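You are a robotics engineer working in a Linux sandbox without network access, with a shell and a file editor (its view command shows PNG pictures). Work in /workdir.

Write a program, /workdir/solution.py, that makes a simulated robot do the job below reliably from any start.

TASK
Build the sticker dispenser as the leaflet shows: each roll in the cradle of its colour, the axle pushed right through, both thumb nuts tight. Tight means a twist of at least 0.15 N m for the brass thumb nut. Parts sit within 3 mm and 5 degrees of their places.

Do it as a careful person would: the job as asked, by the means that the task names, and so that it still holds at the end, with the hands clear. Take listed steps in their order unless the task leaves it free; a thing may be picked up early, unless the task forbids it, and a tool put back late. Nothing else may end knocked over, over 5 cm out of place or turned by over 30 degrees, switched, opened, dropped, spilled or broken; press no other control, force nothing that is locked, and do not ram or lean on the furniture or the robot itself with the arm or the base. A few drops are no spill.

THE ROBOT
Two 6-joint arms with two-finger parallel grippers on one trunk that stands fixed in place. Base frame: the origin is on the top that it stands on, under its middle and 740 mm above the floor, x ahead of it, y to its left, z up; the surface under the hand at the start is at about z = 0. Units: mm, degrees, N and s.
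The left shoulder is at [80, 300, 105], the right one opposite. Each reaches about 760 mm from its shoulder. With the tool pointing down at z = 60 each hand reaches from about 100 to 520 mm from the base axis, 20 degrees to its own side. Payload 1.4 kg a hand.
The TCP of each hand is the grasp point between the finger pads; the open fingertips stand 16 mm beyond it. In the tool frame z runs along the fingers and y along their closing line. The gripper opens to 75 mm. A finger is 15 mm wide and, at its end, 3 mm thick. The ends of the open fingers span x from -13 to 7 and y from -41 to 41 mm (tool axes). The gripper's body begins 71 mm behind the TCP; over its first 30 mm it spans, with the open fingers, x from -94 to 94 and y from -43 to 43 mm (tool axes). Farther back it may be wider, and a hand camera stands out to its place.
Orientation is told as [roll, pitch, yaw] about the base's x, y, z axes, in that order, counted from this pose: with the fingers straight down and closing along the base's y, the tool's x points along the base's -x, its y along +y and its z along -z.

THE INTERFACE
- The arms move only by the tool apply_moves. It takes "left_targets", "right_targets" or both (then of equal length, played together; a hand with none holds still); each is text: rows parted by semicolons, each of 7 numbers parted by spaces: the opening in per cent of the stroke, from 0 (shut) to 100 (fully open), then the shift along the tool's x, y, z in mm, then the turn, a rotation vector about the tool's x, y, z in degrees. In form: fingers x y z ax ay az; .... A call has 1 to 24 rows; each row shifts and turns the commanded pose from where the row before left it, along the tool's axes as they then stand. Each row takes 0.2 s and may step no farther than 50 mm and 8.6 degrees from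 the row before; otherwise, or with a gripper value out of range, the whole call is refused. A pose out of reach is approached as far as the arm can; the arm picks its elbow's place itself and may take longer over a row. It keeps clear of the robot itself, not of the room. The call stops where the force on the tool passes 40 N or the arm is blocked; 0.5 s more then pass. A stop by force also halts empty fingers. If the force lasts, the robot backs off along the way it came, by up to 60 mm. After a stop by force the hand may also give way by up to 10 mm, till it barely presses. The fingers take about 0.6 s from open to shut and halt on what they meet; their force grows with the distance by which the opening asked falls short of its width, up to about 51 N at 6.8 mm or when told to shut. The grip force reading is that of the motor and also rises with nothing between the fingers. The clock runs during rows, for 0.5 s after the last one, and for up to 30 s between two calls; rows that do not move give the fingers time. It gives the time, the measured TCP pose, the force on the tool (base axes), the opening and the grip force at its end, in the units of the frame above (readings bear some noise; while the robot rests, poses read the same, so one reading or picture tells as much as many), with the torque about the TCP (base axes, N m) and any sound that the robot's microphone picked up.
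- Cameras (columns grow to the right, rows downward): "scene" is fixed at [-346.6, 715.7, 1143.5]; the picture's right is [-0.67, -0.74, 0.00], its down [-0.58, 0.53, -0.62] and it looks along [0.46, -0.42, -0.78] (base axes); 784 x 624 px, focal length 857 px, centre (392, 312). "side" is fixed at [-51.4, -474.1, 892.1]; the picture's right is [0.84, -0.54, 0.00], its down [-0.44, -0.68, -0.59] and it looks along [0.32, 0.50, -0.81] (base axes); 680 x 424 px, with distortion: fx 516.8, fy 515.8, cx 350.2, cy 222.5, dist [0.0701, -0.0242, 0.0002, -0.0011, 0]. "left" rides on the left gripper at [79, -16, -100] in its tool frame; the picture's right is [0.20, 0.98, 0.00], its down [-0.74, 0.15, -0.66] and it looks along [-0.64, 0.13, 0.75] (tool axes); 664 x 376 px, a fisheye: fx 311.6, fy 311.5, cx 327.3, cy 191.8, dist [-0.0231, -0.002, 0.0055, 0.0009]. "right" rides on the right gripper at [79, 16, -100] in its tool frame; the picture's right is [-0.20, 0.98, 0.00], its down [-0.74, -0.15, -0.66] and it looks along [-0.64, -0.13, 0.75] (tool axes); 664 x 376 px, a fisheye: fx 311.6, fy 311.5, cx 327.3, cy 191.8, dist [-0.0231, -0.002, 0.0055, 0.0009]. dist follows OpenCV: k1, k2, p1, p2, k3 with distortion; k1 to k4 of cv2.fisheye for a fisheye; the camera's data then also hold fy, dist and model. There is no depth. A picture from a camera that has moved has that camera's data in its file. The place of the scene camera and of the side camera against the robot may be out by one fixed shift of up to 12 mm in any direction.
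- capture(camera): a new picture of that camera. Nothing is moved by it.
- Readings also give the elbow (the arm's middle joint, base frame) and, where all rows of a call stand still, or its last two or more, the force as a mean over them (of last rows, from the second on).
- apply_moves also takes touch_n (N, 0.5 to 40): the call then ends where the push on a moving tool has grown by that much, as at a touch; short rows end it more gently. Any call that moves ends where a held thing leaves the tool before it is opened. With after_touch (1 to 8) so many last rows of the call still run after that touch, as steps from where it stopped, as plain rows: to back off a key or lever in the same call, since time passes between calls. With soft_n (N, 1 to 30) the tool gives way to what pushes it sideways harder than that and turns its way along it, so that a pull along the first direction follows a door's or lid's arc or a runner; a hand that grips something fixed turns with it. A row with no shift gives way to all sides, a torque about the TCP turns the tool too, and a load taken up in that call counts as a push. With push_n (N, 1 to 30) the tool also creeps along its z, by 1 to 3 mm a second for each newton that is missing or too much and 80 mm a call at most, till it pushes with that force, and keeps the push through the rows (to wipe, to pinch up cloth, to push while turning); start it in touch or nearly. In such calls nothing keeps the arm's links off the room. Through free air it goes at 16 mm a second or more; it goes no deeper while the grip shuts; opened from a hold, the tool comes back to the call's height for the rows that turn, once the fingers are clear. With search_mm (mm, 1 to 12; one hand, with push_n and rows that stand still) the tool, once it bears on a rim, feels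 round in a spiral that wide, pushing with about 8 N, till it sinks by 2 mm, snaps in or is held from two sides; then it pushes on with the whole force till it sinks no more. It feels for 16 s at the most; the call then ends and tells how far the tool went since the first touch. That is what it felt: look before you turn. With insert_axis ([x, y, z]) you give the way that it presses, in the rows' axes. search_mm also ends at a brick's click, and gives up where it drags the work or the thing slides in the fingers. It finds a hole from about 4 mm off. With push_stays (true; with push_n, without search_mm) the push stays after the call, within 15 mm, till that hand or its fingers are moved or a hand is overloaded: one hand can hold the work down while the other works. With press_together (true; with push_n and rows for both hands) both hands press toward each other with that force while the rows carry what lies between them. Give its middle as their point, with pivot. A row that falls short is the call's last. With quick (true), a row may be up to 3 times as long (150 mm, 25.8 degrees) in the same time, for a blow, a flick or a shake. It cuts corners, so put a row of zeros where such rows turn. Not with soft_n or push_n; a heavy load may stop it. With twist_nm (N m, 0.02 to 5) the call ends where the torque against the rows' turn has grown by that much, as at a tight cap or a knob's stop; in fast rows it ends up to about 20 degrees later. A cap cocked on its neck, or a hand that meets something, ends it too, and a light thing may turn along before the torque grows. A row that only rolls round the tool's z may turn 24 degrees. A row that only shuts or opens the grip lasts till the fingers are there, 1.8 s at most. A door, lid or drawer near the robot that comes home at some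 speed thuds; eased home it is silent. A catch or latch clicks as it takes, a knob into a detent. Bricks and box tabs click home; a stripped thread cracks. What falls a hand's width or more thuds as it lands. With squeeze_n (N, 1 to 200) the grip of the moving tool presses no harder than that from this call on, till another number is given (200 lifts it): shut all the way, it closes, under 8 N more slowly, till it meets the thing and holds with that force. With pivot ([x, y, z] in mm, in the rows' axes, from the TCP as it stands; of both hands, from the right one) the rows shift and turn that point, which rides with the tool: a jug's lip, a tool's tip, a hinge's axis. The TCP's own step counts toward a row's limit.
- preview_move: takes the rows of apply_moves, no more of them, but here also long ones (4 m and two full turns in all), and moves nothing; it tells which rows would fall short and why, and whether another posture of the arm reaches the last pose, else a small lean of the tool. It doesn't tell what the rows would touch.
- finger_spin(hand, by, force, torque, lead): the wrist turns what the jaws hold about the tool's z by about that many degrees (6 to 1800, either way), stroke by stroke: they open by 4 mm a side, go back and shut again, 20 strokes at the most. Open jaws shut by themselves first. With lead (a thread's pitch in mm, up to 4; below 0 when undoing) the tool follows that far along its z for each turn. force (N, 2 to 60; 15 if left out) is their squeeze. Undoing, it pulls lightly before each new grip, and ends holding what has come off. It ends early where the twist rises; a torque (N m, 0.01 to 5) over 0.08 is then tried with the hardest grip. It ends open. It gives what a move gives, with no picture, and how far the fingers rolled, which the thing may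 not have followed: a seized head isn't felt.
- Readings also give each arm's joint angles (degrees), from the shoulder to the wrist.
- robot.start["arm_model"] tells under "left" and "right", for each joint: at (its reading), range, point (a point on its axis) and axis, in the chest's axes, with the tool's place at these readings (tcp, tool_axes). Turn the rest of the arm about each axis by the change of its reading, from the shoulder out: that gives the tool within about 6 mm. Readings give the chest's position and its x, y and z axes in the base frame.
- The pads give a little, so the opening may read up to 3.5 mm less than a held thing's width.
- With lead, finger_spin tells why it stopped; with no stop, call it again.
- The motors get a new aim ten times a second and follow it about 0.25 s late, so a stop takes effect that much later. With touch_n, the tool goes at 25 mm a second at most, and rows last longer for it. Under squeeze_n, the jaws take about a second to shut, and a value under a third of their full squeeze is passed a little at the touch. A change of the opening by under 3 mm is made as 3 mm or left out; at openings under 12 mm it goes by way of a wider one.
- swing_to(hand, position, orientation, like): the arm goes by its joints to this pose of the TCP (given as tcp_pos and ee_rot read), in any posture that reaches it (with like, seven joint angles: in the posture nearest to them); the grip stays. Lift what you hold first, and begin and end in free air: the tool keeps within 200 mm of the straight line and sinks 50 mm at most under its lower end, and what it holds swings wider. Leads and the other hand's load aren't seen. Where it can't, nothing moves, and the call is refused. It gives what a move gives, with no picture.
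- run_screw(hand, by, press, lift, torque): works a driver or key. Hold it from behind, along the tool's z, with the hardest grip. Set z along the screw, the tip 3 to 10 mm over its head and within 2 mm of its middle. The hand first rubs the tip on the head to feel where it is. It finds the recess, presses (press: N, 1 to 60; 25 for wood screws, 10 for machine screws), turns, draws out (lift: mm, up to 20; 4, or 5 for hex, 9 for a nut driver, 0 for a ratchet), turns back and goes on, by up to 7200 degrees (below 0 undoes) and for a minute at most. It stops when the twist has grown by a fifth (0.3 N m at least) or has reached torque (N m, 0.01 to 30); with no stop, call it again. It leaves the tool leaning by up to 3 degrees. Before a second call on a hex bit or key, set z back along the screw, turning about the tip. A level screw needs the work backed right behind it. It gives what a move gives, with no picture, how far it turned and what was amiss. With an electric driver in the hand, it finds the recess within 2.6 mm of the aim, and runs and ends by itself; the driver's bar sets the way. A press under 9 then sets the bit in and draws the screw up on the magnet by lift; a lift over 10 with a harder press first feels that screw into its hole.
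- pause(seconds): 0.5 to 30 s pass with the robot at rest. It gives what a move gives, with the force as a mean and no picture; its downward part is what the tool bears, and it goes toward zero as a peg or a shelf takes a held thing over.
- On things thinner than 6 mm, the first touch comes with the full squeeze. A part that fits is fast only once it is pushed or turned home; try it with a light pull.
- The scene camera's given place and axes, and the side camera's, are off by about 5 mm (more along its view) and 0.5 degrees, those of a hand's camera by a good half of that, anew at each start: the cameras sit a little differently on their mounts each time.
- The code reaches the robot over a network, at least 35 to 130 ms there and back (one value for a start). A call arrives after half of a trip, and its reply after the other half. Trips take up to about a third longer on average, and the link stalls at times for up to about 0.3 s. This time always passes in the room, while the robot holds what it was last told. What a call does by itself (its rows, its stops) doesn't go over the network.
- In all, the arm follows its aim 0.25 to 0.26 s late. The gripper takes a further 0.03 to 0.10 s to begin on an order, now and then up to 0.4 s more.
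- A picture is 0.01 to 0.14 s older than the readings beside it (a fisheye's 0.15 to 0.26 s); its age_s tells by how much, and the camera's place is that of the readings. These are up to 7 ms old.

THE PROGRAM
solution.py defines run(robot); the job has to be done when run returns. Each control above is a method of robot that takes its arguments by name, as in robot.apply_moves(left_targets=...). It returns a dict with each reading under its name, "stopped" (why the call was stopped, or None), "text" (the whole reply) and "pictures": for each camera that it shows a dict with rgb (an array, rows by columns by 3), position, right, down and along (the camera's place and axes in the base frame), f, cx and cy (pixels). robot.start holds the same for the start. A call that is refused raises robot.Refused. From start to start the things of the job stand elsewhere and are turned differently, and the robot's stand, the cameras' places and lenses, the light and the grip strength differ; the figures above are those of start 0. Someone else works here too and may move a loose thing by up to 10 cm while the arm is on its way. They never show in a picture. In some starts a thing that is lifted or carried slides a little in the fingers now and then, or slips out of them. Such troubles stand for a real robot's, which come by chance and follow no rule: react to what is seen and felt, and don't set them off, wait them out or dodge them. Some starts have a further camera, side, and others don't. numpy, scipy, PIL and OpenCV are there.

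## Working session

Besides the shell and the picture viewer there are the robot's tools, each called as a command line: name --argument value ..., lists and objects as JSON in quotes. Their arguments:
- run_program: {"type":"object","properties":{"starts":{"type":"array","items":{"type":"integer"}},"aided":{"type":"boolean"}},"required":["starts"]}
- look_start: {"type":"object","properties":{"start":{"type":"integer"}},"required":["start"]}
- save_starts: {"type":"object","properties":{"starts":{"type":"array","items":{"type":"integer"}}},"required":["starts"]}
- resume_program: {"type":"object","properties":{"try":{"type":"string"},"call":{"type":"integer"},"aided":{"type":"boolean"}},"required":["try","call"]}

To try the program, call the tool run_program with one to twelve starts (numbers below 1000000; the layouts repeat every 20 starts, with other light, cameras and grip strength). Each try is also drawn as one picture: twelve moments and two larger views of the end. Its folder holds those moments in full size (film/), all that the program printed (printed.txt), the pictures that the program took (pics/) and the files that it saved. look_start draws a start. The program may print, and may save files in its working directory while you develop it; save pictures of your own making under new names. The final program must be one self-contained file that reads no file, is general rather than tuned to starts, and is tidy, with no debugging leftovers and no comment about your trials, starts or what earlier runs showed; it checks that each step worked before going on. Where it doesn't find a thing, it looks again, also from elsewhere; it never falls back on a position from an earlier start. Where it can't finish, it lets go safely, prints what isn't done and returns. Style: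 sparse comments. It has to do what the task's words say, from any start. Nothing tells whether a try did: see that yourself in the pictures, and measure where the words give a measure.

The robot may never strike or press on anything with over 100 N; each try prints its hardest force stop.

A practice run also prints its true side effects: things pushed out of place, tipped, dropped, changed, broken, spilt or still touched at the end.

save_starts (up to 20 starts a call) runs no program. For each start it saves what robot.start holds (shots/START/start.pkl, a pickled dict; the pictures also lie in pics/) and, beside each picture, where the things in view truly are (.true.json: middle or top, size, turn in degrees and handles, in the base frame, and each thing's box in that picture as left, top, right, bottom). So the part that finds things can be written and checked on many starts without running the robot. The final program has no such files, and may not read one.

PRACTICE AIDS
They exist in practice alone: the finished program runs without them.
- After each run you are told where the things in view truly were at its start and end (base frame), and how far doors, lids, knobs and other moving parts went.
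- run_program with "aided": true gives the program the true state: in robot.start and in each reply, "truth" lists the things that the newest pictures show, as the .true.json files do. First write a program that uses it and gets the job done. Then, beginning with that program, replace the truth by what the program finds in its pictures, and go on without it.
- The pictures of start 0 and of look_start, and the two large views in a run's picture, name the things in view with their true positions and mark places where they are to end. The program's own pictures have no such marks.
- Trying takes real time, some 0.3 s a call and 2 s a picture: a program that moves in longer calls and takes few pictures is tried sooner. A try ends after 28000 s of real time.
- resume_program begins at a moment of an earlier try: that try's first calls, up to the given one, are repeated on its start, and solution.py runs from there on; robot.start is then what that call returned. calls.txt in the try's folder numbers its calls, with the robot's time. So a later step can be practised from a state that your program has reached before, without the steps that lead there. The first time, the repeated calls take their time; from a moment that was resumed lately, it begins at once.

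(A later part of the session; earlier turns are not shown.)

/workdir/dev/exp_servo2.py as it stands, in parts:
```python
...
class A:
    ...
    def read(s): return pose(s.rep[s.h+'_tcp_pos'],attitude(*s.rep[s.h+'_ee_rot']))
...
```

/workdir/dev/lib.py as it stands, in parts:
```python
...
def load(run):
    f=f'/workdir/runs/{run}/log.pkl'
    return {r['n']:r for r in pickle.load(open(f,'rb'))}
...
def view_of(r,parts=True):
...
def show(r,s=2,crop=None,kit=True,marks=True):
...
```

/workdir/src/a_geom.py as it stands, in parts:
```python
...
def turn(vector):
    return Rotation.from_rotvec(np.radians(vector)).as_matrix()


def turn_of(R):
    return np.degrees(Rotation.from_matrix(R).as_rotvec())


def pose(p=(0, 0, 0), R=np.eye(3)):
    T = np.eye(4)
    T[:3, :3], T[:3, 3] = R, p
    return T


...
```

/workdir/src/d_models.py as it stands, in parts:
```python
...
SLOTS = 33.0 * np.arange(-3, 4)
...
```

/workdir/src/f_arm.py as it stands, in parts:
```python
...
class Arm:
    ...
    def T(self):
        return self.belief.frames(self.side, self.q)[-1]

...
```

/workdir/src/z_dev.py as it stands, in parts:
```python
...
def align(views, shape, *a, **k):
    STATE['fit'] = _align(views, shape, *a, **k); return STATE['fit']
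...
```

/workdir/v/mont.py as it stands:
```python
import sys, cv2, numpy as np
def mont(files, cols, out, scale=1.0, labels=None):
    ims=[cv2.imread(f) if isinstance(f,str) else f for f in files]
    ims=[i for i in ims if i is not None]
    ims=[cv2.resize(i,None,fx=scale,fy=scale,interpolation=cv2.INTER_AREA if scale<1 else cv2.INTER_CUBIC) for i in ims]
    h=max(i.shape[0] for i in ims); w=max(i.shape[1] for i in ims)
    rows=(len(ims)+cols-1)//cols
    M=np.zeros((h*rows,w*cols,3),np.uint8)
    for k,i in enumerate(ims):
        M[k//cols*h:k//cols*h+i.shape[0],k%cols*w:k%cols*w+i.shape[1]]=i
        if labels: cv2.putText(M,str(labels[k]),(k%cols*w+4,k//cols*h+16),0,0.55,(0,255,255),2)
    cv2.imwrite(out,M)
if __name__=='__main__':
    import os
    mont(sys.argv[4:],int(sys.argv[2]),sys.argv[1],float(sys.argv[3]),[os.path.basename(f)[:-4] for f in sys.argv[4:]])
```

run_program --starts '[40,41,42,43,44,45,46,48,52,53,55,56]'

```text
start 40: the program ran to its end; ended at 689 s after 438 calls; force stops 0; side effects: none; picture: runs/019_start40/film.png
truly, at the start (base frame, mm): divider plate middle [340.0, 490.0, 36.0], turned 0.0 degrees; divider plate middle [340.0, 451.0, 36.0], turned 0.0 degrees; divider plate middle [340.0, 412.0, 36.0], turned 0.0 degrees; divider plate middle [340.0, 373.0, 36.0], turned 0.0 degrees; divider plate middle [340.0, 334.0, 36.0], turned 0.0 degrees; divider plate middle [340.0, 295.0, 36.0], turned 0.0 degrees; divider plate middle [340.0, 256.0, 36.0], turned 0.0 degrees; purple sticker roll middle [425.0, -251.0, 40.0], turned 125.0 degrees; yellow sticker roll middle [265.0, -135.0, 40.0], turned -90.0 degrees; green sticker roll middle [404.0, -335.0, 40.0], turned -107.0 degrees; blue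 sticker roll middle [373.0, -80.0, 40.0], turned -58.0 degrees; red sticker roll middle [215.0, -297.0, 40.0], turned 93.0 degrees; orange sticker roll middle [203.0, -204.0, 40.0], turned 23.0 degrees; steel axle middle [410.0, 80.0, 28.0], turned -90.0 degrees; peel bar middle [200.0, 375.0, 27.0], turned -90.0 degrees; brass thumb nut middle [147.0, -176.0, 18.0], turned -84.0 degrees
truly, at the end (base frame, mm): divider plate middle [280.0, 181.0, 46.0], turned 0.0 degrees; divider plate middle [279.0, 149.0, 46.0], turned 0.0 degrees; divider plate middle [280.0, 115.0, 46.0], turned 0.0 degrees; divider plate middle [279.0, 80.0, 46.0], turned 0.0 degrees; divider plate middle [279.0, 50.0, 46.0], turned 0.0 degrees; divider plate middle [279.0, 14.0, 46.0], turned 0.0 degrees; divider plate middle [279.0, -16.0, 46.0], turned 0.0 degrees; purple sticker roll middle [281.0, 164.0, 58.0], turned -90.0 degrees; yellow sticker roll middle [279.0, 131.0, 58.0], turned -90.0 degrees; green sticker roll middle [279.0, 96.0, 58.0], turned -90.0 degrees; blue sticker roll middle [281.0, 65.0, 58.0], turned -90.0 degrees; red sticker roll middle [279.0, 31.0, 58.0], turned -90.0 degrees; orange sticker roll middle [281.0, -1.0, 58.0], turned 90.0 degrees; steel axle middle [279.0, 81.0, 57.0], turned -90.0 degrees; peel bar middle [217.0, 81.0, 41.0], turned 90.0 degrees; brass thumb nut middle [147.0, -176.0, 18.0], turned -84.0 degrees

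start 41: the program ran to its end; ended at 1248 s after 674 calls; force stops 0; side effects: none; picture: runs/019_start41/film.png
truly, at the start (base frame, mm): divider plate middle [390.0, 490.0, 36.0], turned 0.0 degrees; divider plate middle [390.0, 451.0, 36.0], turned 0.0 degrees; divider plate middle [390.0, 412.0, 36.0], turned 0.0 degrees; divider plate middle [390.0, 373.0, 36.0], turned 0.0 degrees; divider plate middle [390.0, 334.0, 36.0], turned 0.0 degrees; divider plate middle [390.0, 295.0, 36.0], turned 0.0 degrees; divider plate middle [390.0, 256.0, 36.0], turned 0.0 degrees; purple sticker roll middle [482.0, -213.0, 40.0], turned -4.0 degrees; yellow sticker roll middle [315.0, -135.0, 40.0], turned -90.0 degrees; green sticker roll middle [474.0, -317.0, 40.0], turned -177.0 degrees; blue sticker roll middle [366.0, -76.0, 40.0], turned 85.0 degrees; red sticker roll middle [315.0, -305.0, 40.0], turned -90.0 degrees; orange sticker roll middle [322.0, -250.0, 40.0], turned -122.0 degrees; steel axle middle [460.0, 80.0, 28.0], turned -90.0 degrees; peel bar middle [250.0, 375.0, 27.0], turned -90.0 degrees; brass thumb nut middle [230.0, -180.0, 18.0], turned -90.0 degrees
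truly, at the end (base frame, mm): divider plate middle [330.0, 179.0, 46.0], turned 0.0 degrees; divider plate middle [330.0, 149.0, 46.0], turned 0.0 degrees; divider plate middle [330.0, 113.0, 46.0], turned 0.0 degrees; divider plate middle [330.0, 83.0, 46.0], turned 0.0 degrees; divider plate middle [330.0, 50.0, 46.0], turned 0.0 degrees; divider plate middle [330.0, 17.0, 46.0], turned 0.0 degrees; divider plate middle [330.0, -16.0, 46.0], turned 0.0 degrees; purple sticker roll middle [330.0, 164.0, 58.0], turned 90.0 degrees; yellow sticker roll middle [330.0, 130.0, 58.0], turned -90.0 degrees; green sticker roll middle [329.0, 99.0, 58.0], turned -90.0 degrees; blue sticker roll middle [330.0, 65.0, 58.0], turned 90.0 degrees; red sticker roll middle [329.0, 32.0, 58.0], turned 90.0 degrees; orange sticker roll middle [329.0, 0.0, 58.0], turned -90.0 degrees; steel axle middle [331.0, 81.0, 57.0], turned -90.0 degrees; peel bar middle [267.0, 81.0, 40.0], turned 90.0 degrees; brass thumb nut middle [268.0, -34.0, 49.0], turned -60.0 degrees

start 42: the program ran to its end; ended at 1808 s after 930 calls; force stops 0; side effects: none; picture: runs/019_start42/film.png
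truly, at the start (base frame, mm): divider plate middle [390.0, 440.0, 36.0], turned 0.0 degrees; divider plate middle [390.0, 401.0, 36.0], turned 0.0 degrees; divider plate middle [390.0, 362.0, 36.0], turned 0.0 degrees; divider plate middle [390.0, 323.0, 36.0], turned 0.0 degrees; divider plate middle [390.0, 284.0, 36.0], turned 0.0 degrees; divider plate middle [390.0, 245.0, 36.0], turned 0.0 degrees; divider plate middle [390.0, 206.0, 36.0], turned 0.0 degrees; purple sticker roll middle [412.0, -309.0, 40.0], turned 112.0 degrees; yellow sticker roll middle [332.0, -156.0, 40.0], turned -176.0 degrees; green sticker roll middle [425.0, -355.0, 40.0], turned -90.0 degrees; blue sticker roll middle [380.0, -171.0, 40.0], turned 178.0 degrees; red sticker roll middle [352.0, -401.0, 40.0], turned 64.0 degrees; orange sticker roll middle [347.0, -295.0, 40.0], turned -25.0 degrees; steel axle middle [460.0, 30.0, 28.0], turned -90.0 degrees; peel bar middle [250.0, 325.0, 27.0], turned -90.0 degrees; brass thumb nut middle [230.0, -230.0, 18.0], turned -90.0 degrees
truly, at the end (base frame, mm): divider plate middle [333.0, 133.0, 46.0], turned 1.0 degrees; divider plate middle [334.0, 100.0, 46.0], turned 1.0 degrees; divider plate middle [335.0, 67.0, 46.0], turned 1.0 degrees; divider plate middle [336.0, 34.0, 46.0], turned 1.0 degrees; divider plate middle [336.0, 1.0, 46.0], turned 1.0 degrees; divider plate middle [337.0, -30.0, 46.0], turned 1.0 degrees; divider plate middle [338.0, -63.0, 46.0], turned 1.0 degrees; purple sticker roll middle [333.0, 116.0, 58.0], turned -89.0 degrees; yellow sticker roll middle [335.0, 85.0, 58.0], turned -89.0 degrees; green sticker roll middle [335.0, 52.0, 58.0], turned 91.0 degrees; blue sticker roll middle [336.0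, 19.0, 58.0], turned -89.0 degrees; red sticker roll middle [337.0, -14.0, 58.0], turned 91.0 degrees; orange sticker roll middle [337.0, -47.0, 58.0], turned 91.0 degrees; steel axle middle [335.0, 35.0, 57.0], turned -89.0 degrees; peel bar middle [273.0, 33.0, 40.0], turned 91.0 degrees; brass thumb nut middle [271.0, 147.0, 49.0], turned -24.0 degrees

start 43: the program ran to its end; ended at 1770 s after 1081 calls; force stops 0; side effects: none; picture: runs/019_start43/film.png
truly, at the start (base frame, mm): divider plate middle [340.0, 490.0, 36.0], turned 0.0 degrees; divider plate middle [340.0, 451.0, 36.0], turned 0.0 degrees; divider plate middle [340.0, 412.0, 36.0], turned 0.0 degrees; divider plate middle [340.0, 373.0, 36.0], turned 0.0 degrees; divider plate middle [340.0, 334.0, 36.0], turned 0.0 degrees; divider plate middle [340.0, 295.0, 36.0], turned 0.0 degrees; divider plate middle [340.0, 256.0, 36.0], turned 0.0 degrees; purple sticker roll middle [388.0, -273.0, 40.0], turned -4.0 degrees; yellow sticker roll middle [260.0, -101.0, 40.0], turned 8.0 degrees; green sticker roll middle [398.0, -336.0, 40.0], turned 113.0 degrees; blue sticker roll middle [413.0, -122.0, 40.0], turned -153.0 degrees; red sticker roll middle [308.0, -319.0, 40.0], turned -7.0 degrees; orange sticker roll middle [265.0, -220.0, 40.0], turned -90.0 degrees; steel axle middle [410.0, 80.0, 28.0], turned -90.0 degrees; peel bar middle [200.0, 375.0, 27.0], turned -90.0 degrees; brass thumb nut middle [129.0, -175.0, 11.0], turned -118.0 degrees
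truly, at the end (base frame, mm): divider plate middle [280.0, 181.0, 46.0], turned 0.0 degrees; divider plate middle [281.0, 148.0, 46.0], turned 0.0 degrees; divider plate middle [280.0, 117.0, 46.0], turned 0.0 degrees; divider plate middle [281.0, 82.0, 46.0], turned 0.0 degrees; divider plate middle [281.0, 51.0, 46.0], turned 0.0 degrees; divider plate middle [281.0, 13.0, 46.0], turned 0.0 degrees; divider plate middle [408.0, -51.0, 36.0], turned -2.0 degrees; purple sticker roll middle [280.0, 166.0, 58.0], turned 90.0 degrees; yellow sticker roll middle [282.0, 133.0, 58.0], turned -90.0 degrees; green sticker roll middle [280.0, 101.0, 58.0], turned -90.0 degrees; blue sticker roll middle [282.0, 69.0, 58.0], turned -90.0 degrees; red sticker roll middle [282.0, 37.0, 58.0], turned 90.0 degrees; orange sticker roll middle [408.0, -26.0, 40.0], turned -92.0 degrees; steel axle middle [408.0, 27.0, 34.0], turned -91.0 degrees; peel bar middle [200.0, 376.0, 27.0], turned -90.0 degrees; brass thumb nut middle [130.0, -175.0, 6.0], turned -112.0 degrees

start 44: the program ran to its end; ended at 1312 s after 720 calls; force stops 0; side effects: none; picture: runs/019_start44/film.png
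truly, at the start (base frame, mm): divider plate middle [390.0, 540.0, 36.0], turned 0.0 degrees; divider plate middle [390.0, 501.0, 36.0], turned 0.0 degrees; divider plate middle [390.0, 462.0, 36.0], turned 0.0 degrees; divider plate middle [390.0, 423.0, 36.0], turned 0.0 degrees; divider plate middle [390.0, 384.0, 36.0], turned 0.0 degrees; divider plate middle [390.0, 345.0, 36.0], turned 0.0 degrees; divider plate middle [390.0, 306.0, 36.0], turned 0.0 degrees; purple sticker roll middle [474.0, -168.0, 40.0], turned -89.0 degrees; yellow sticker roll middle [315.0, -85.0, 40.0], turned -90.0 degrees; green sticker roll middle [435.0, -288.0, 40.0], turned 98.0 degrees; blue sticker roll middle [412.0, -48.0, 40.0], turned 115.0 degrees; red sticker roll middle [356.0, -264.0, 40.0], turned -167.0 degrees; orange sticker roll middle [315.0, -170.0, 40.0], turned -90.0 degrees; steel axle middle [460.0, 130.0, 28.0], turned -90.0 degrees; peel bar middle [250.0, 425.0, 27.0], turned -90.0 degrees; brass thumb nut middle [176.0, -127.0, 6.0], turned 29.0 degrees
truly, at the end (base frame, mm): divider plate middle [330.0, 229.0, 46.0], turned 0.0 degrees; divider plate middle [330.0, 196.0, 46.0], turned 0.0 degrees; divider plate middle [330.0, 163.0, 46.0], turned 0.0 degrees; divider plate middle [330.0, 130.0, 46.0], turned 0.0 degrees; divider plate middle [330.0, 97.0, 46.0], turned 0.0 degrees; divider plate middle [329.0, 64.0, 46.0], turned 0.0 degrees; divider plate middle [329.0, 34.0, 46.0], turned 0.0 degrees; purple sticker roll middle [329.0, 214.0, 58.0], turned -90.0 degrees; yellow sticker roll middle [330.0, 180.0, 58.0], turned -90.0 degrees; green sticker roll middle [331.0, 148.0, 58.0], turned -91.0 degrees; blue sticker roll middle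 [329.0, 114.0, 58.0], turned 90.0 degrees; red sticker roll middle [330.0, 82.0, 58.0], turned -90.0 degrees; orange sticker roll middle [330.0, 50.0, 58.0], turned -90.0 degrees; steel axle middle [330.0, 131.0, 57.0], turned -90.0 degrees; peel bar middle [267.0, 130.0, 40.0], turned 90.0 degrees; brass thumb nut middle [268.0, 244.0, 49.0], turned 106.0 degrees

start 45: the program ran to its end; ended at 1589 s after 841 calls; force stops 0; side effects: none; picture: runs/019_start45/film.png
truly, at the start (base frame, mm): divider plate middle [390.0, 540.0, 36.0], turned 0.0 degrees; divider plate middle [390.0, 501.0, 36.0], turned 0.0 degrees; divider plate middle [390.0, 462.0, 36.0], turned 0.0 degrees; divider plate middle [390.0, 423.0, 36.0], turned 0.0 degrees; divider plate middle [390.0, 384.0, 36.0], turned 0.0 degrees; divider plate middle [390.0, 345.0, 36.0], turned 0.0 degrees; divider plate middle [390.0, 306.0, 36.0], turned 0.0 degrees; purple sticker roll middle [431.0, -205.0, 40.0], turned 71.0 degrees; yellow sticker roll middle [315.0, -85.0, 40.0], turned -90.0 degrees; green sticker roll middle [391.0, -293.0, 40.0], turned 123.0 degrees; blue sticker roll middle [437.0, -56.0, 40.0], turned -24.0 degrees; red sticker roll middle [270.0, -284.0, 40.0], turned -17.0 degrees; orange sticker roll middle [325.0, -225.0, 40.0], turned -1.0 degrees; steel axle middle [460.0, 130.0, 28.0], turned -90.0 degrees; peel bar middle [250.0, 425.0, 27.0], turned -90.0 degrees; brass thumb nut middle [230.0, -130.0, 18.0], turned -90.0 degrees
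truly, at the end (base frame, mm): divider plate middle [330.0, 229.0, 46.0], turned 0.0 degrees; divider plate middle [330.0, 196.0, 46.0], turned 0.0 degrees; divider plate middle [330.0, 166.0, 46.0], turned 0.0 degrees; divider plate middle [330.0, 133.0, 46.0], turned 0.0 degrees; divider plate middle [330.0, 97.0, 46.0], turned 0.0 degrees; divider plate middle [330.0, 67.0, 46.0], turned 0.0 degrees; divider plate middle [330.0, 34.0, 46.0], turned 0.0 degrees; purple sticker roll middle [331.0, 212.0, 58.0], turned 90.0 degrees; yellow sticker roll middle [329.0, 180.0, 58.0], turned -90.0 degrees; green sticker roll middle [330.0, 149.0, 58.0], turned -92.0 degrees; blue sticker roll middle [330.0, 114.0, 58.0], turned -90.0 degrees; red sticker roll middle [329.0, 82.0, 58.0], turned 90.0 degrees; orange sticker roll middle [330.0, 51.0, 58.0], turned 90.0 degrees; steel axle middle [330.0, 131.0, 57.0], turned -90.0 degrees; peel bar middle [268.0, 132.0, 40.0], turned 90.0 degrees; brass thumb nut middle [268.0, 17.0, 49.0], turned -60.0 degrees

start 46: the program ran to its end; ended at 1363 s after 717 calls; force stops 0; side effects: none; picture: runs/019_start46/film.png
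truly, at the start (base frame, mm): divider plate middle [390.0, 390.0, 36.0], turned 0.0 degrees; divider plate middle [390.0, 351.0, 36.0], turned 0.0 degrees; divider plate middle [390.0, 312.0, 36.0], turned 0.0 degrees; divider plate middle [390.0, 273.0, 36.0], turned 0.0 degrees; divider plate middle [390.0, 234.0, 36.0], turned 0.0 degrees; divider plate middle [390.0, 195.0, 36.0], turned 0.0 degrees; divider plate middle [390.0, 156.0, 36.0], turned 0.0 degrees; purple sticker roll middle [461.0, -348.0, 40.0], turned 33.0 degrees; yellow sticker roll middle [315.0, -235.0, 40.0], turned -90.0 degrees; green sticker roll middle [437.0, -435.0, 40.0], turned -146.0 degrees; blue sticker roll middle [481.0, -231.0, 40.0], turned 104.0 degrees; red sticker roll middle [311.0, -435.0, 40.0], turned -138.0 degrees; orange sticker roll middle [296.0, -365.0, 40.0], turned 80.0 degrees; steel axle middle [460.0, -20.0, 28.0], turned -90.0 degrees; peel bar middle [250.0, 275.0, 27.0], turned -90.0 degrees; brass thumb nut middle [246.0, -281.0, 18.0], turned 36.0 degrees
truly, at the end (base frame, mm): divider plate middle [329.0, 79.0, 46.0], turned 0.0 degrees; divider plate middle [329.0, 49.0, 46.0], turned 0.0 degrees; divider plate middle [329.0, 13.0, 46.0], turned 0.0 degrees; divider plate middle [329.0, -20.0, 46.0], turned 0.0 degrees; divider plate middle [329.0, -53.0, 46.0], turned 0.0 degrees; divider plate middle [328.0, -83.0, 46.0], turned 0.0 degrees; divider plate middle [328.0, -118.0, 46.0], turned 0.0 degrees; purple sticker roll middle [329.0, 64.0, 58.0], turned 90.0 degrees; yellow sticker roll middle [329.0, 30.0, 58.0], turned -91.0 degrees; green sticker roll middle [329.0, -4.0, 58.0], turned -91.0 degrees; blue sticker roll middle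 [328.0, -36.0, 58.0], turned -90.0 degrees; red sticker roll middle [328.0, -68.0, 58.0], turned -90.0 degrees; orange sticker roll middle [328.0, -99.0, 58.0], turned -90.0 degrees; steel axle middle [328.0, -19.0, 57.0], turned -90.0 degrees; peel bar middle [266.0, -19.0, 40.0], turned -91.0 degrees; brass thumb nut middle [268.0, 95.0, 49.0], turned 60.0 degrees

start 48: the program ran to its end; ended at 837 s after 518 calls; force stops 0; side effects: none; picture: runs/019_start48/film.png
truly, at the start (base frame, mm): divider plate middle [390.0, 590.0, 36.0], turned 0.0 degrees; divider plate middle [390.0, 551.0, 36.0], turned 0.0 degrees; divider plate middle [390.0, 512.0, 36.0], turned 0.0 degrees; divider plate middle [390.0, 473.0, 36.0], turned 0.0 degrees; divider plate middle [390.0, 434.0, 36.0], turned 0.0 degrees; divider plate middle [390.0, 395.0, 36.0], turned 0.0 degrees; divider plate middle [390.0, 356.0, 36.0], turned 0.0 degrees; purple sticker roll middle [464.0, -102.0, 40.0], turned 63.0 degrees; yellow sticker roll middle [353.0, -20.0, 40.0], turned -173.0 degrees; green sticker roll middle [447.0, -167.0, 40.0], turned 57.0 degrees; blue sticker roll middle [481.0, 2.0, 40.0], turned -101.0 degrees; red sticker roll middle [315.0, -205.0, 40.0], turned -90.0 degrees; orange sticker roll middle [315.0, -120.0, 40.0], turned -90.0 degrees; steel axle middle [460.0, 180.0, 28.0], turned -90.0 degrees; peel bar middle [250.0, 475.0, 27.0], turned -90.0 degrees; brass thumb nut middle [230.0, -80.0, 18.0], turned -90.0 degrees
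truly, at the end (base frame, mm): divider plate middle [330.0, 279.0, 46.0], turned 0.0 degrees; divider plate middle [330.0, 246.0, 46.0], turned 0.0 degrees; divider plate middle [330.0, 213.0, 46.0], turned 0.0 degrees; divider plate middle [330.0, 180.0, 46.0], turned 0.0 degrees; divider plate middle [330.0, 147.0, 46.0], turned 0.0 degrees; divider plate middle [330.0, 114.0, 46.0], turned 0.0 degrees; divider plate middle [330.0, 81.0, 46.0], turned 0.0 degrees; purple sticker roll middle [331.0, 262.0, 58.0], turned 90.0 degrees; yellow sticker roll middle [330.0, 230.0, 58.0], turned 90.0 degrees; green sticker roll middle [329.0, 196.0, 58.0], turned -90.0 degrees; blue sticker roll middle [331.0, 164.0, 58.0], turned -90.0 degrees; red sticker roll middle [330.0, 133.0, 58.0], turned -90.0 degrees; orange sticker roll middle [330.0, 101.0, 58.0], turned -90.0 degrees; steel axle middle [460.0, 180.0, 28.0], turned -90.0 degrees; peel bar middle [250.0, 475.0, 27.0], turned -90.0 degrees; brass thumb nut middle [230.0, -80.0, 18.0], turned -90.0 degrees

start 52: the program ran to its end; ended at 1376 s after 751 calls; force stops 0; side effects: none; picture: runs/019_start52/film.png
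truly, at the start (base frame, mm): divider plate middle [390.0, 590.0, 36.0], turned 0.0 degrees; divider plate middle [390.0, 551.0, 36.0], turned 0.0 degrees; divider plate middle [390.0, 512.0, 36.0], turned 0.0 degrees; divider plate middle [390.0, 473.0, 36.0], turned 0.0 degrees; divider plate middle [390.0, 434.0, 36.0], turned 0.0 degrees; divider plate middle [390.0, 395.0, 36.0], turned 0.0 degrees; divider plate middle [390.0, 356.0, 36.0], turned 0.0 degrees; purple sticker roll middle [425.0, -120.0, 40.0], turned -90.0 degrees; yellow sticker roll middle [315.0, -35.0, 40.0], turned -90.0 degrees; green sticker roll middle [425.0, -205.0, 40.0], turned -90.0 degrees; blue sticker roll middle [453.0, 28.0, 40.0], turned 88.0 degrees; red sticker roll middle [350.0, -235.0, 40.0], turned 30.0 degrees; orange sticker roll middle [272.0, -124.0, 40.0], turned 167.0 degrees; steel axle middle [460.0, 180.0, 28.0], turned -90.0 degrees; peel bar middle [250.0, 475.0, 27.0], turned -90.0 degrees; brass thumb nut middle [230.0, -80.0, 18.0], turned -90.0 degrees
truly, at the end (base frame, mm): divider plate middle [330.0, 280.0, 46.0], turned 0.0 degrees; divider plate middle [329.0, 247.0, 46.0], turned 0.0 degrees; divider plate middle [329.0, 213.0, 46.0], turned 0.0 degrees; divider plate middle [329.0, 183.0, 46.0], turned 0.0 degrees; divider plate middle [330.0, 150.0, 46.0], turned 0.0 degrees; divider plate middle [330.0, 114.0, 46.0], turned 0.0 degrees; divider plate middle [330.0, 84.0, 46.0], turned 0.0 degrees; purple sticker roll middle [330.0, 263.0, 58.0], turned -90.0 degrees; yellow sticker roll middle [329.0, 229.0, 58.0], turned -90.0 degrees; green sticker roll middle [331.0, 199.0, 58.0], turned -90.0 degrees; blue sticker roll middle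 [329.0, 166.0, 58.0], turned 90.0 degrees; red sticker roll middle [330.0, 132.0, 58.0], turned 90.0 degrees; orange sticker roll middle [329.0, 100.0, 58.0], turned 90.0 degrees; steel axle middle [330.0, 180.0, 57.0], turned -90.0 degrees; peel bar middle [268.0, 181.0, 40.0], turned 90.0 degrees; brass thumb nut middle [268.0, 67.0, 49.0], turned -147.0 degrees

start 53: the program ran to its end; ended at 1533 s after 833 calls; force stops 0; side effects: none; picture: runs/019_start53/film.png
truly, at the start (base frame, mm): divider plate middle [340.0, 540.0, 36.0], turned 0.0 degrees; divider plate middle [340.0, 501.0, 36.0], turned 0.0 degrees; divider plate middle [340.0, 462.0, 36.0], turned 0.0 degrees; divider plate middle [340.0, 423.0, 36.0], turned 0.0 degrees; divider plate middle [340.0, 384.0, 36.0], turned 0.0 degrees; divider plate middle [340.0, 345.0, 36.0], turned 0.0 degrees; divider plate middle [340.0, 306.0, 36.0], turned 0.0 degrees; purple sticker roll middle [382.0, -210.0, 40.0], turned 81.0 degrees; yellow sticker roll middle [265.0, -85.0, 40.0], turned -90.0 degrees; green sticker roll middle [342.0, -294.0, 40.0], turned -149.0 degrees; blue sticker roll middle [381.0, -39.0, 40.0], turned -93.0 degrees; red sticker roll middle [246.0, -295.0, 40.0], turned -41.0 degrees; orange sticker roll middle [262.0, -149.0, 40.0], turned -109.0 degrees; steel axle middle [410.0, 130.0, 28.0], turned -90.0 degrees; peel bar middle [200.0, 425.0, 27.0], turned -90.0 degrees; brass thumb nut middle [180.0, -130.0, 18.0], turned -90.0 degrees
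truly, at the end (base frame, mm): divider plate middle [281.0, 228.0, 46.0], turned 0.0 degrees; divider plate middle [280.0, 195.0, 46.0], turned 0.0 degrees; divider plate middle [280.0, 162.0, 46.0], turned 0.0 degrees; divider plate middle [280.0, 129.0, 46.0], turned 0.0 degrees; divider plate middle [280.0, 96.0, 46.0], turned 0.0 degrees; divider plate middle [280.0, 63.0, 46.0], turned 0.0 degrees; divider plate middle [280.0, 30.0, 46.0], turned 0.0 degrees; purple sticker roll middle [279.0, 212.0, 58.0], turned 90.0 degrees; yellow sticker roll middle [279.0, 181.0, 58.0], turned -90.0 degrees; green sticker roll middle [279.0, 147.0, 58.0], turned -90.0 degrees; blue sticker roll middle [280.0, 115.0, 58.0], turned -90.0 degrees; red sticker roll middle [281.0, 81.0, 58.0], turned 90.0 degrees; orange sticker roll middle [280.0, 49.0, 58.0], turned -90.0 degrees; steel axle middle [281.0, 127.0, 57.0], turned -90.0 degrees; peel bar middle [217.0, 130.0, 40.0], turned 90.0 degrees; brass thumb nut middle [218.0, 15.0, 49.0], turned -107.0 degrees

start 55: the program ran to its end; ended at 1412 s after 808 calls; force stops 0; side effects: none; picture: runs/019_start55/film.png
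truly, at the start (base frame, mm): divider plate middle [340.0, 440.0, 36.0], turned 0.0 degrees; divider plate middle [340.0, 401.0, 36.0], turned 0.0 degrees; divider plate middle [340.0, 362.0, 36.0], turned 0.0 degrees; divider plate middle [340.0, 323.0, 36.0], turned 0.0 degrees; divider plate middle [340.0, 284.0, 36.0], turned 0.0 degrees; divider plate middle [340.0, 245.0, 36.0], turned 0.0 degrees; divider plate middle [340.0, 206.0, 36.0], turned 0.0 degrees; purple sticker roll middle [396.0, -245.0, 40.0], turned -90.0 degrees; yellow sticker roll middle [265.0, -185.0, 40.0], turned -90.0 degrees; green sticker roll middle [338.0, -376.0, 40.0], turned 6.0 degrees; blue sticker roll middle [369.0, -133.0, 40.0], turned -75.0 degrees; red sticker roll middle [262.0, -375.0, 40.0], turned 137.0 degrees; orange sticker roll middle [283.0, -305.0, 40.0], turned -136.0 degrees; steel axle middle [410.0, 30.0, 28.0], turned -90.0 degrees; peel bar middle [200.0, 325.0, 27.0], turned -90.0 degrees; brass thumb nut middle [125.0, -227.0, 6.0], turned 174.0 degrees
truly, at the end (base frame, mm): divider plate middle [281.0, 132.0, 46.0], turned 0.0 degrees; divider plate middle [280.0, 99.0, 46.0], turned 0.0 degrees; divider plate middle [280.0, 65.0, 46.0], turned 0.0 degrees; divider plate middle [280.0, 30.0, 46.0], turned 0.0 degrees; divider plate middle [280.0, -2.0, 46.0], turned 0.0 degrees; divider plate middle [280.0, -36.0, 46.0], turned 0.0 degrees; divider plate middle [280.0, -69.0, 46.0], turned 0.0 degrees; purple sticker roll middle [280.0, 116.0, 58.0], turned -90.0 degrees; yellow sticker roll middle [280.0, 83.0, 58.0], turned -90.0 degrees; green sticker roll middle [280.0, 50.0, 58.0], turned 90.0 degrees; blue sticker roll middle [280.0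, 16.0, 58.0], turned -90.0 degrees; red sticker roll middle [279.0, -17.0, 58.0], turned -90.0 degrees; orange sticker roll middle [279.0, -50.0, 58.0], turned -90.0 degrees; steel axle middle [280.0, 30.0, 57.0], turned -90.0 degrees; peel bar middle [218.0, 31.0, 40.0], turned 90.0 degrees; brass thumb nut middle [219.0, 145.0, 49.0], turned 16.0 degrees

start 56: the program ran to its end; ended at 1242 s after 542 calls; force stops 0; side effects: none; picture: runs/019_start56/film.png
truly, at the start (base frame, mm): divider plate middle [390.0, 340.0, 36.0], turned 0.0 degrees; divider plate middle [390.0, 301.0, 36.0], turned 0.0 degrees; divider plate middle [390.0, 262.0, 36.0], turned 0.0 degrees; divider plate middle [390.0, 223.0, 36.0], turned 0.0 degrees; divider plate middle [390.0, 184.0, 36.0], turned 0.0 degrees; divider plate middle [390.0, 145.0, 36.0], turned 0.0 degrees; divider plate middle [390.0, 106.0, 36.0], turned 0.0 degrees; purple sticker roll middle [446.0, -399.0, 40.0], turned -126.0 degrees; yellow sticker roll middle [313.0, -267.0, 40.0], turned -77.0 degrees; green sticker roll middle [425.0, -455.0, 40.0], turned -90.0 degrees; blue sticker roll middle [412.0, -259.0, 40.0], turned -81.0 degrees; red sticker roll middle [360.0, -488.0, 40.0], turned 159.0 degrees; orange sticker roll middle [344.0, -412.0, 40.0], turned -6.0 degrees; steel axle middle [460.0, -70.0, 28.0], turned -90.0 degrees; peel bar middle [250.0, 225.0, 27.0], turned -90.0 degrees; brass thumb nut middle [230.0, -330.0, 18.0], turned -90.0 degrees
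truly, at the end (base frame, mm): divider plate middle [330.0, 29.0, 46.0], turned 0.0 degrees; divider plate middle [330.0, -2.0, 46.0], turned 0.0 degrees; divider plate middle [330.0, -37.0, 46.0], turned 0.0 degrees; divider plate middle [330.0, -70.0, 46.0], turned 0.0 degrees; divider plate middle [330.0, -101.0, 46.0], turned 0.0 degrees; divider plate middle [330.0, -136.0, 46.0], turned 0.0 degrees; divider plate middle [330.0, -168.0, 46.0], turned 0.0 degrees; purple sticker roll middle [330.0, 14.0, 58.0], turned -90.0 degrees; yellow sticker roll middle [331.0, -19.0, 58.0], turned 90.0 degrees; green sticker roll middle [329.0, -53.0, 58.0], turned 90.0 degrees; blue sticker roll middle [330.0, -85.0, 58.0], turned -90.0 degrees; red sticker roll middle [330.0, -118.0, 58.0], turned -90.0 degrees; orange sticker roll middle [331.0, -150.0, 58.0], turned 90.0 degrees; steel axle middle [329.0, -68.0, 57.0], turned -90.0 degrees; peel bar middle [249.0, 225.0, 27.0], turned -90.0 degrees; brass thumb nut middle [230.0, -330.0, 18.0], turned -90.0 degrees
```

```bash
cd /workdir; for s in 40 41 42 43 44 45 46 48 52 53 55 56; do echo "== $s"; grep -E "Trying again|Stopped|built|REVIEW|^END|^real|Error|BASE SLID|STRAIN" runs/019_start$s/printed.txt | cut -c1-130 | uniq -c | tr -s ' ' | tr '\n' ';' | cut -c1-1100; echo; done
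```

```text
== 40
 2 REVIEW True; 1 Trying again: the thumb nut 1 is not where it was.; 6 Trying again: the right arm halted: out of reach.; 1 Stopped: the thumb nut 1 could not be put in its place. Not done: thumb nut 1, thumb nut 2.; 1 END 689; 1 real 845s cpu 79s pics 111;

== 41
 2 REVIEW True; 1 STRAIN left z 49.1 idle 0.11 most 0.32 turned 12; 1 STRAIN left z 49.1 idle 0.11 most 0.35 turned 4; 1 STRAIN left z 48.9 idle 0.12 most 0.34 turned 9; 1 STRAIN left z 49.2 idle 0.12 most 0.29 turned 9; 1 REVIEW True; 1 The dispenser is built.; 1 END 1248; 1 real 1665s cpu 91s pics 153;

== 42
 1 REVIEW True; 1 REVIEW False; 1 REVIEW True; 1 STRAIN left z 48.9 idle 0.11 most 0.31 turned 27; 1 STRAIN left z 49.0 idle 0.11 most 0.31 turned 27; 1 BASE SLID (array([-10.3, -4.4, 0. , 0. , 0. , 5.3]),); 1 Trying again: the thumb nut 2 is not on its stud.; 1 Trying again: the thumb nut 2 slipped out.; 1 BASE SLID (array([ 5.13, -0.34, 0. , 0. , 0. , -6.78]),); 1 STRAIN right z 49.0 idle 0.10 most 0.31 turned 23; 1 STRAIN right z 49.0 idle 0.10 most 0.41 turned 27; 1 REVIEW False; 1 REVIEW True; 1 The dispenser is built.; 1 END 1808; 1 real 2812s cpu 200s pics 218;

== 43
 2 REVIEW True; 1 BASE SLID (array([ 3.35, 6.26, 0. , 0. , 0. , -1.98]),); 1 BASE SLID (array([-2.76, -7.25, 0. , 0. , 0. , 1.96]),); 1 BASE SLID (array([-3.46, 1.3 , 0. , 0. , 0. , 1.76]),); 1 BASE SLID (array([ 3.25, -1.43, 0. , 0. , 0. , -1.81]),); 1 Trying again: the axle does not go through the plates.; 6 Trying again: the axle does not sit down.; 1 Stopped: the axle could not be put in its place. Not done: axle, peel bar, thumb nut 1, thumb nut 2.; 1 END 1770; 1 real 3810s cpu 352s pics 429;

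== 44
 2 REVIEW True; 1 STRAIN left z 48.9 idle 0.12 most 0.27 turned 9; 1 STRAIN left z 48.8 idle 0.12 most 0.28 turned 8; 1 STRAIN left z 49.0 idle 0.11 most 0.19 turned 18; 1 STRAIN left z 49.0 idle 0.11 most 0.32 turned 9; 1 STRAIN left z 49.1 idle 0.11 most 0.37 turned 5; 1 REVIEW False; 1 REVIEW True; 1 The dispenser is built.; 1 END 1312; 1 real 1803s cpu 119s pics 169;

== 45
 1 BASE SLID (array([-0.58, 1.88, 0. , 0. , 0. , 0.12]),); 1 BASE SLID (array([ 0.47, -1.7 , 0. , 0. , 0. , -0.17]),); 2 REVIEW True; 1 Trying again: there is no free way for the right arm.; 1 STRAIN left z 49.0 idle 0.10 most 0.30 turned 9; 1 STRAIN left z 48.9 idle 0.10 most 0.33 turned 8; 1 STRAIN left z 49.7 idle 0.10 most 0.35 turned 12; 1 STRAIN left z 49.6 idle 0.10 most 0.28 turned 9; 1 REVIEW True; 1 The dispenser is built.; 1 END 1588; 1 real 2453s cpu 151s pics 195;

== 46
 2 REVIEW True; 1 STRAIN left z 49.4 idle 0.12 most 0.30 turned 20; 1 STRAIN left z 49.5 idle 0.12 most 0.35 turned 23; 1 BASE SLID (array([ 1.89, 0.47, 0. , 0. , 0. , -0.15]),); 1 STRAIN right z 50.0 idle 0.11 most 0.27 turned 16; 1 STRAIN right z 50.0 idle 0.11 most 0.35 turned 20; 1 BASE SLID (array([-1.07, -0.1 , 0. , 0. , 0. , 0.58]),); 1 REVIEW True; 1 The dispenser is built.; 1 END 1363; 1 real 1896s cpu 134s pics 164;

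== 48
 2 REVIEW True; 1 Trying again: the axle does not go through the plates.; 2 Trying again: the axle does not sit down.; 4 Trying again: there is no place to put the axle aside.; 1 Stopped: the axle could not be put in its place. Not done: axle, peel bar, thumb nut 1, thumb nut 2.; 1 END 837; 1 real 1236s cpu 80s pics 154;

== 52
 1 REVIEW True; 1 BASE SLID (array([1.13, 0.67, 0. , 0. , 0. , 0.05]),); 1 REVIEW True; 1 STRAIN left z 48.3 idle 0.08 most 0.32 turned 8; 1 STRAIN left z 48.4 idle 0.08 most 0.30 turned 8; 1 STRAIN left z 49.2 idle 0.10 most 0.32 turned 9; 1 STRAIN left z 48.3 idle 0.10 most 0.27 turned 6; 1 REVIEW True; 1 The dispenser is built.; 1 END 1376; 1 real 1890s cpu 107s pics 175;

== 53
 1 REVIEW True; 1 Trying again: the green roll has tipped in the fingers.; 1 REVIEW False; 1 REVIEW True; 1 STRAIN left z 49.0 idle 0.12 most 0.18 turned 18; 1 STRAIN left z 48.9 idle 0.12 most 0.31 turned 9; 1 STRAIN left z 48.9 idle 0.12 most 0.36 turned 4; 1 STRAIN left z 49.1 idle 0.12 most 0.37 turned 12; 1 STRAIN left z 48.9 idle 0.12 most 0.31 turned 12; 1 REVIEW True; 1 The dispenser is built.; 1 END 1533; 1 real 2397s cpu 154s pics 207;

== 55
 1 REVIEW False; 2 REVIEW True; 1 Trying again: the thumb nut 1 is not where it was.; 1 STRAIN left z 49.1 idle 0.11 most 0.28 turned 20; 1 STRAIN left z 49.3 idle 0.11 most 0.28 turned 23; 1 STRAIN left z 49.4 idle 0.12 most 0.44 turned 9; 1 STRAIN left z 49.3 idle 0.12 most 0.27 turned 5; 2 REVIEW False; 1 The dispenser is built.; 1 END 1412; 1 real 2169s cpu 140s pics 181;

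== 56
 2 REVIEW True; 1 Trying again: the peel bar slipped out.; 6 Trying again: no hand can bring the peel bar to its place.; 1 Stopped: the peel bar could not be put in its place. Not done: peel bar, thumb nut 1, thumb nut 2.; 1 END 1242; 1 real 1671s cpu 467s pics 160;
```

```bash
cd /workdir && python - <<'E'
exec(open('dev/lib.py').read())
L=load('019_start41'); ns=list(L)[-2:]
vs=[view_of(L[n]) for n in ns]
for k in range(7):
    name=f'plate {k+1}'; sh,T=vs[0].items[name]
    for v in vs: v.blockers=[b for b in v.blockers if b[0] is not v.items[name][0]]+[(sh,T,0.7)]
    best=[]
    for dy,lean in ((0,0),(3,0),(0,-3.5),(0,-7),(1.5,0)):
        S=pose((0,SLOTS[k]+dy,22),turn(X*lean))@pose((0,0,24))
        f=align(vs,sh,S,(.5,.3,.2,.3,.1,.3),None,(2,2))
        best.append(f'{f.share:.2f}')
    print(name,T[:3,3].round(1),turn_of(T[:3,:3]).round(1),best)
mont([show(L[n],1.5) for n in ns],1,'/workdir/v/m.png',1)
E
grep -E "PLAN plate|refit plate" runs/019_start41/printed.txt | cut -c1-130 | head -21
```

```text
plate 1 [ -0.  -99.1  46.8] [-1.3 -0.6 -0.9] ['0.15', '0.47', '0.18', '1.00', '0.36']
plate 2 [ -0.6 -65.8  46.8] [-0.   0.6  0.2] ['0.26', '0.42', '0.20', '0.84', '0.31']
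plate 3 [  0.1 -33.3  46.5] [-0.3  0.1 -0.1] ['0.26', '0.40', '0.30', '0.75', '0.40']
plate 4 [ 0.3 -0.3 46.2] [-0.1  0.3  0.1] ['0.25', '0.36', '0.25', '0.60', '0.27']
plate 5 [-0.4 32.8 45.9] [-0.2  0.5  0. ] ['0.70', '0.38', '0.38', '0.40', '0.51']
plate 6 [-0.6 65.9 45.3] [-0.2  0.6 -0.1] ['0.33', '0.47', '0.31', '0.56', '0.39']
plate 7 [-0.5 99.  45.1] [-0.8  0.6 -0.3] ['0.67', '0.26', '0.30', '0.27', '0.32']
PLAN plate 1 left cost 0.3 final w 3 z [ 0.17  0.   -0.98] [ 0.17  0.   -0.98] 0.0s
  refit plate 1 ok 0.79 n117 [ 59.7 176.1  36. ] off 281.6 mm 0.2 deg
  refit plate 1 ok 0.83 n99 [  0.3 -99.2  45.6] off 0.5 mm 0.1 deg
PLAN plate 2 left cost 0.1 final w 3 z [ 0.  0. -1.] [ 0.  0. -1.] 0.0s
  refit plate 2 ok 0.74 n117 [ 59.7 215.1  35.8] off 287.6 mm 0.5 deg
  refit plate 2 ok 0.84 n108 [ -0.4 -66.3  45.5] off 0.7 mm 0.8 deg
PLAN plate 3 left cost 0.0 final w 3 z [ 0.  0. -1.] [ 0.  0. -1.] 0.0s
  refit plate 3 ok 0.67 n110 [ 59.4 254.   35.9] off 293.3 mm 0.6 deg
  refit plate 3 ok 0.75 n92 [ -0.2 -33.3  45.2] off 0.9 mm 0.8 deg
PLAN plate 4 left cost 0.0 final w 3 z [ 0.  0. -1.] [ 0.  0. -1.] 0.0s
  refit plate 4 ok 0.64 n92 [ 59.7 293.1  35.8] off 299.3 mm 0.4 deg
  refit plate 4 ok 0.74 n92 [-0.4 -0.3 45.6] off 0.6 mm 0.5 deg
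PLAN plate 5 left cost 0.0 final w 3 z [ 0.  0. -1.] [ 0.  0. -1.] 0.0s
  refit plate 5 ok 0.61 n81 [ 59.9 332.2  35.6] off 305.3 mm 0.2 deg
  refit plate 5 ok 0.83 n106 [-0.4 33.1 45.5] off 0.7 mm 0.4 deg
PLAN plate 6 left cost 0.0 final w 3 z [ 0.  0. -1.] [ 0.  0. -1.] 0.0s
  refit plate 6 ok 0.70 n94 [ 59.6 370.9  35.9] off 310.8 mm 0.5 deg
  refit plate 6 ok 0.78 n99 [-0.8 65.7 46.1] off 0.8 mm 0.8 deg
PLAN plate 7 left cost 0.0 final w 3 z [ 0.  0. -1.] [ 0.  0. -1.] 0.0s
  refit plate 7 ok 0.72 n121 [ 59.8 409.8  36. ] off 316.6 mm 0.4 deg
  refit plate 7 ok 0.84 n107 [-0.5 99.1 45.5] off 0.7 mm 0.3 deg
```

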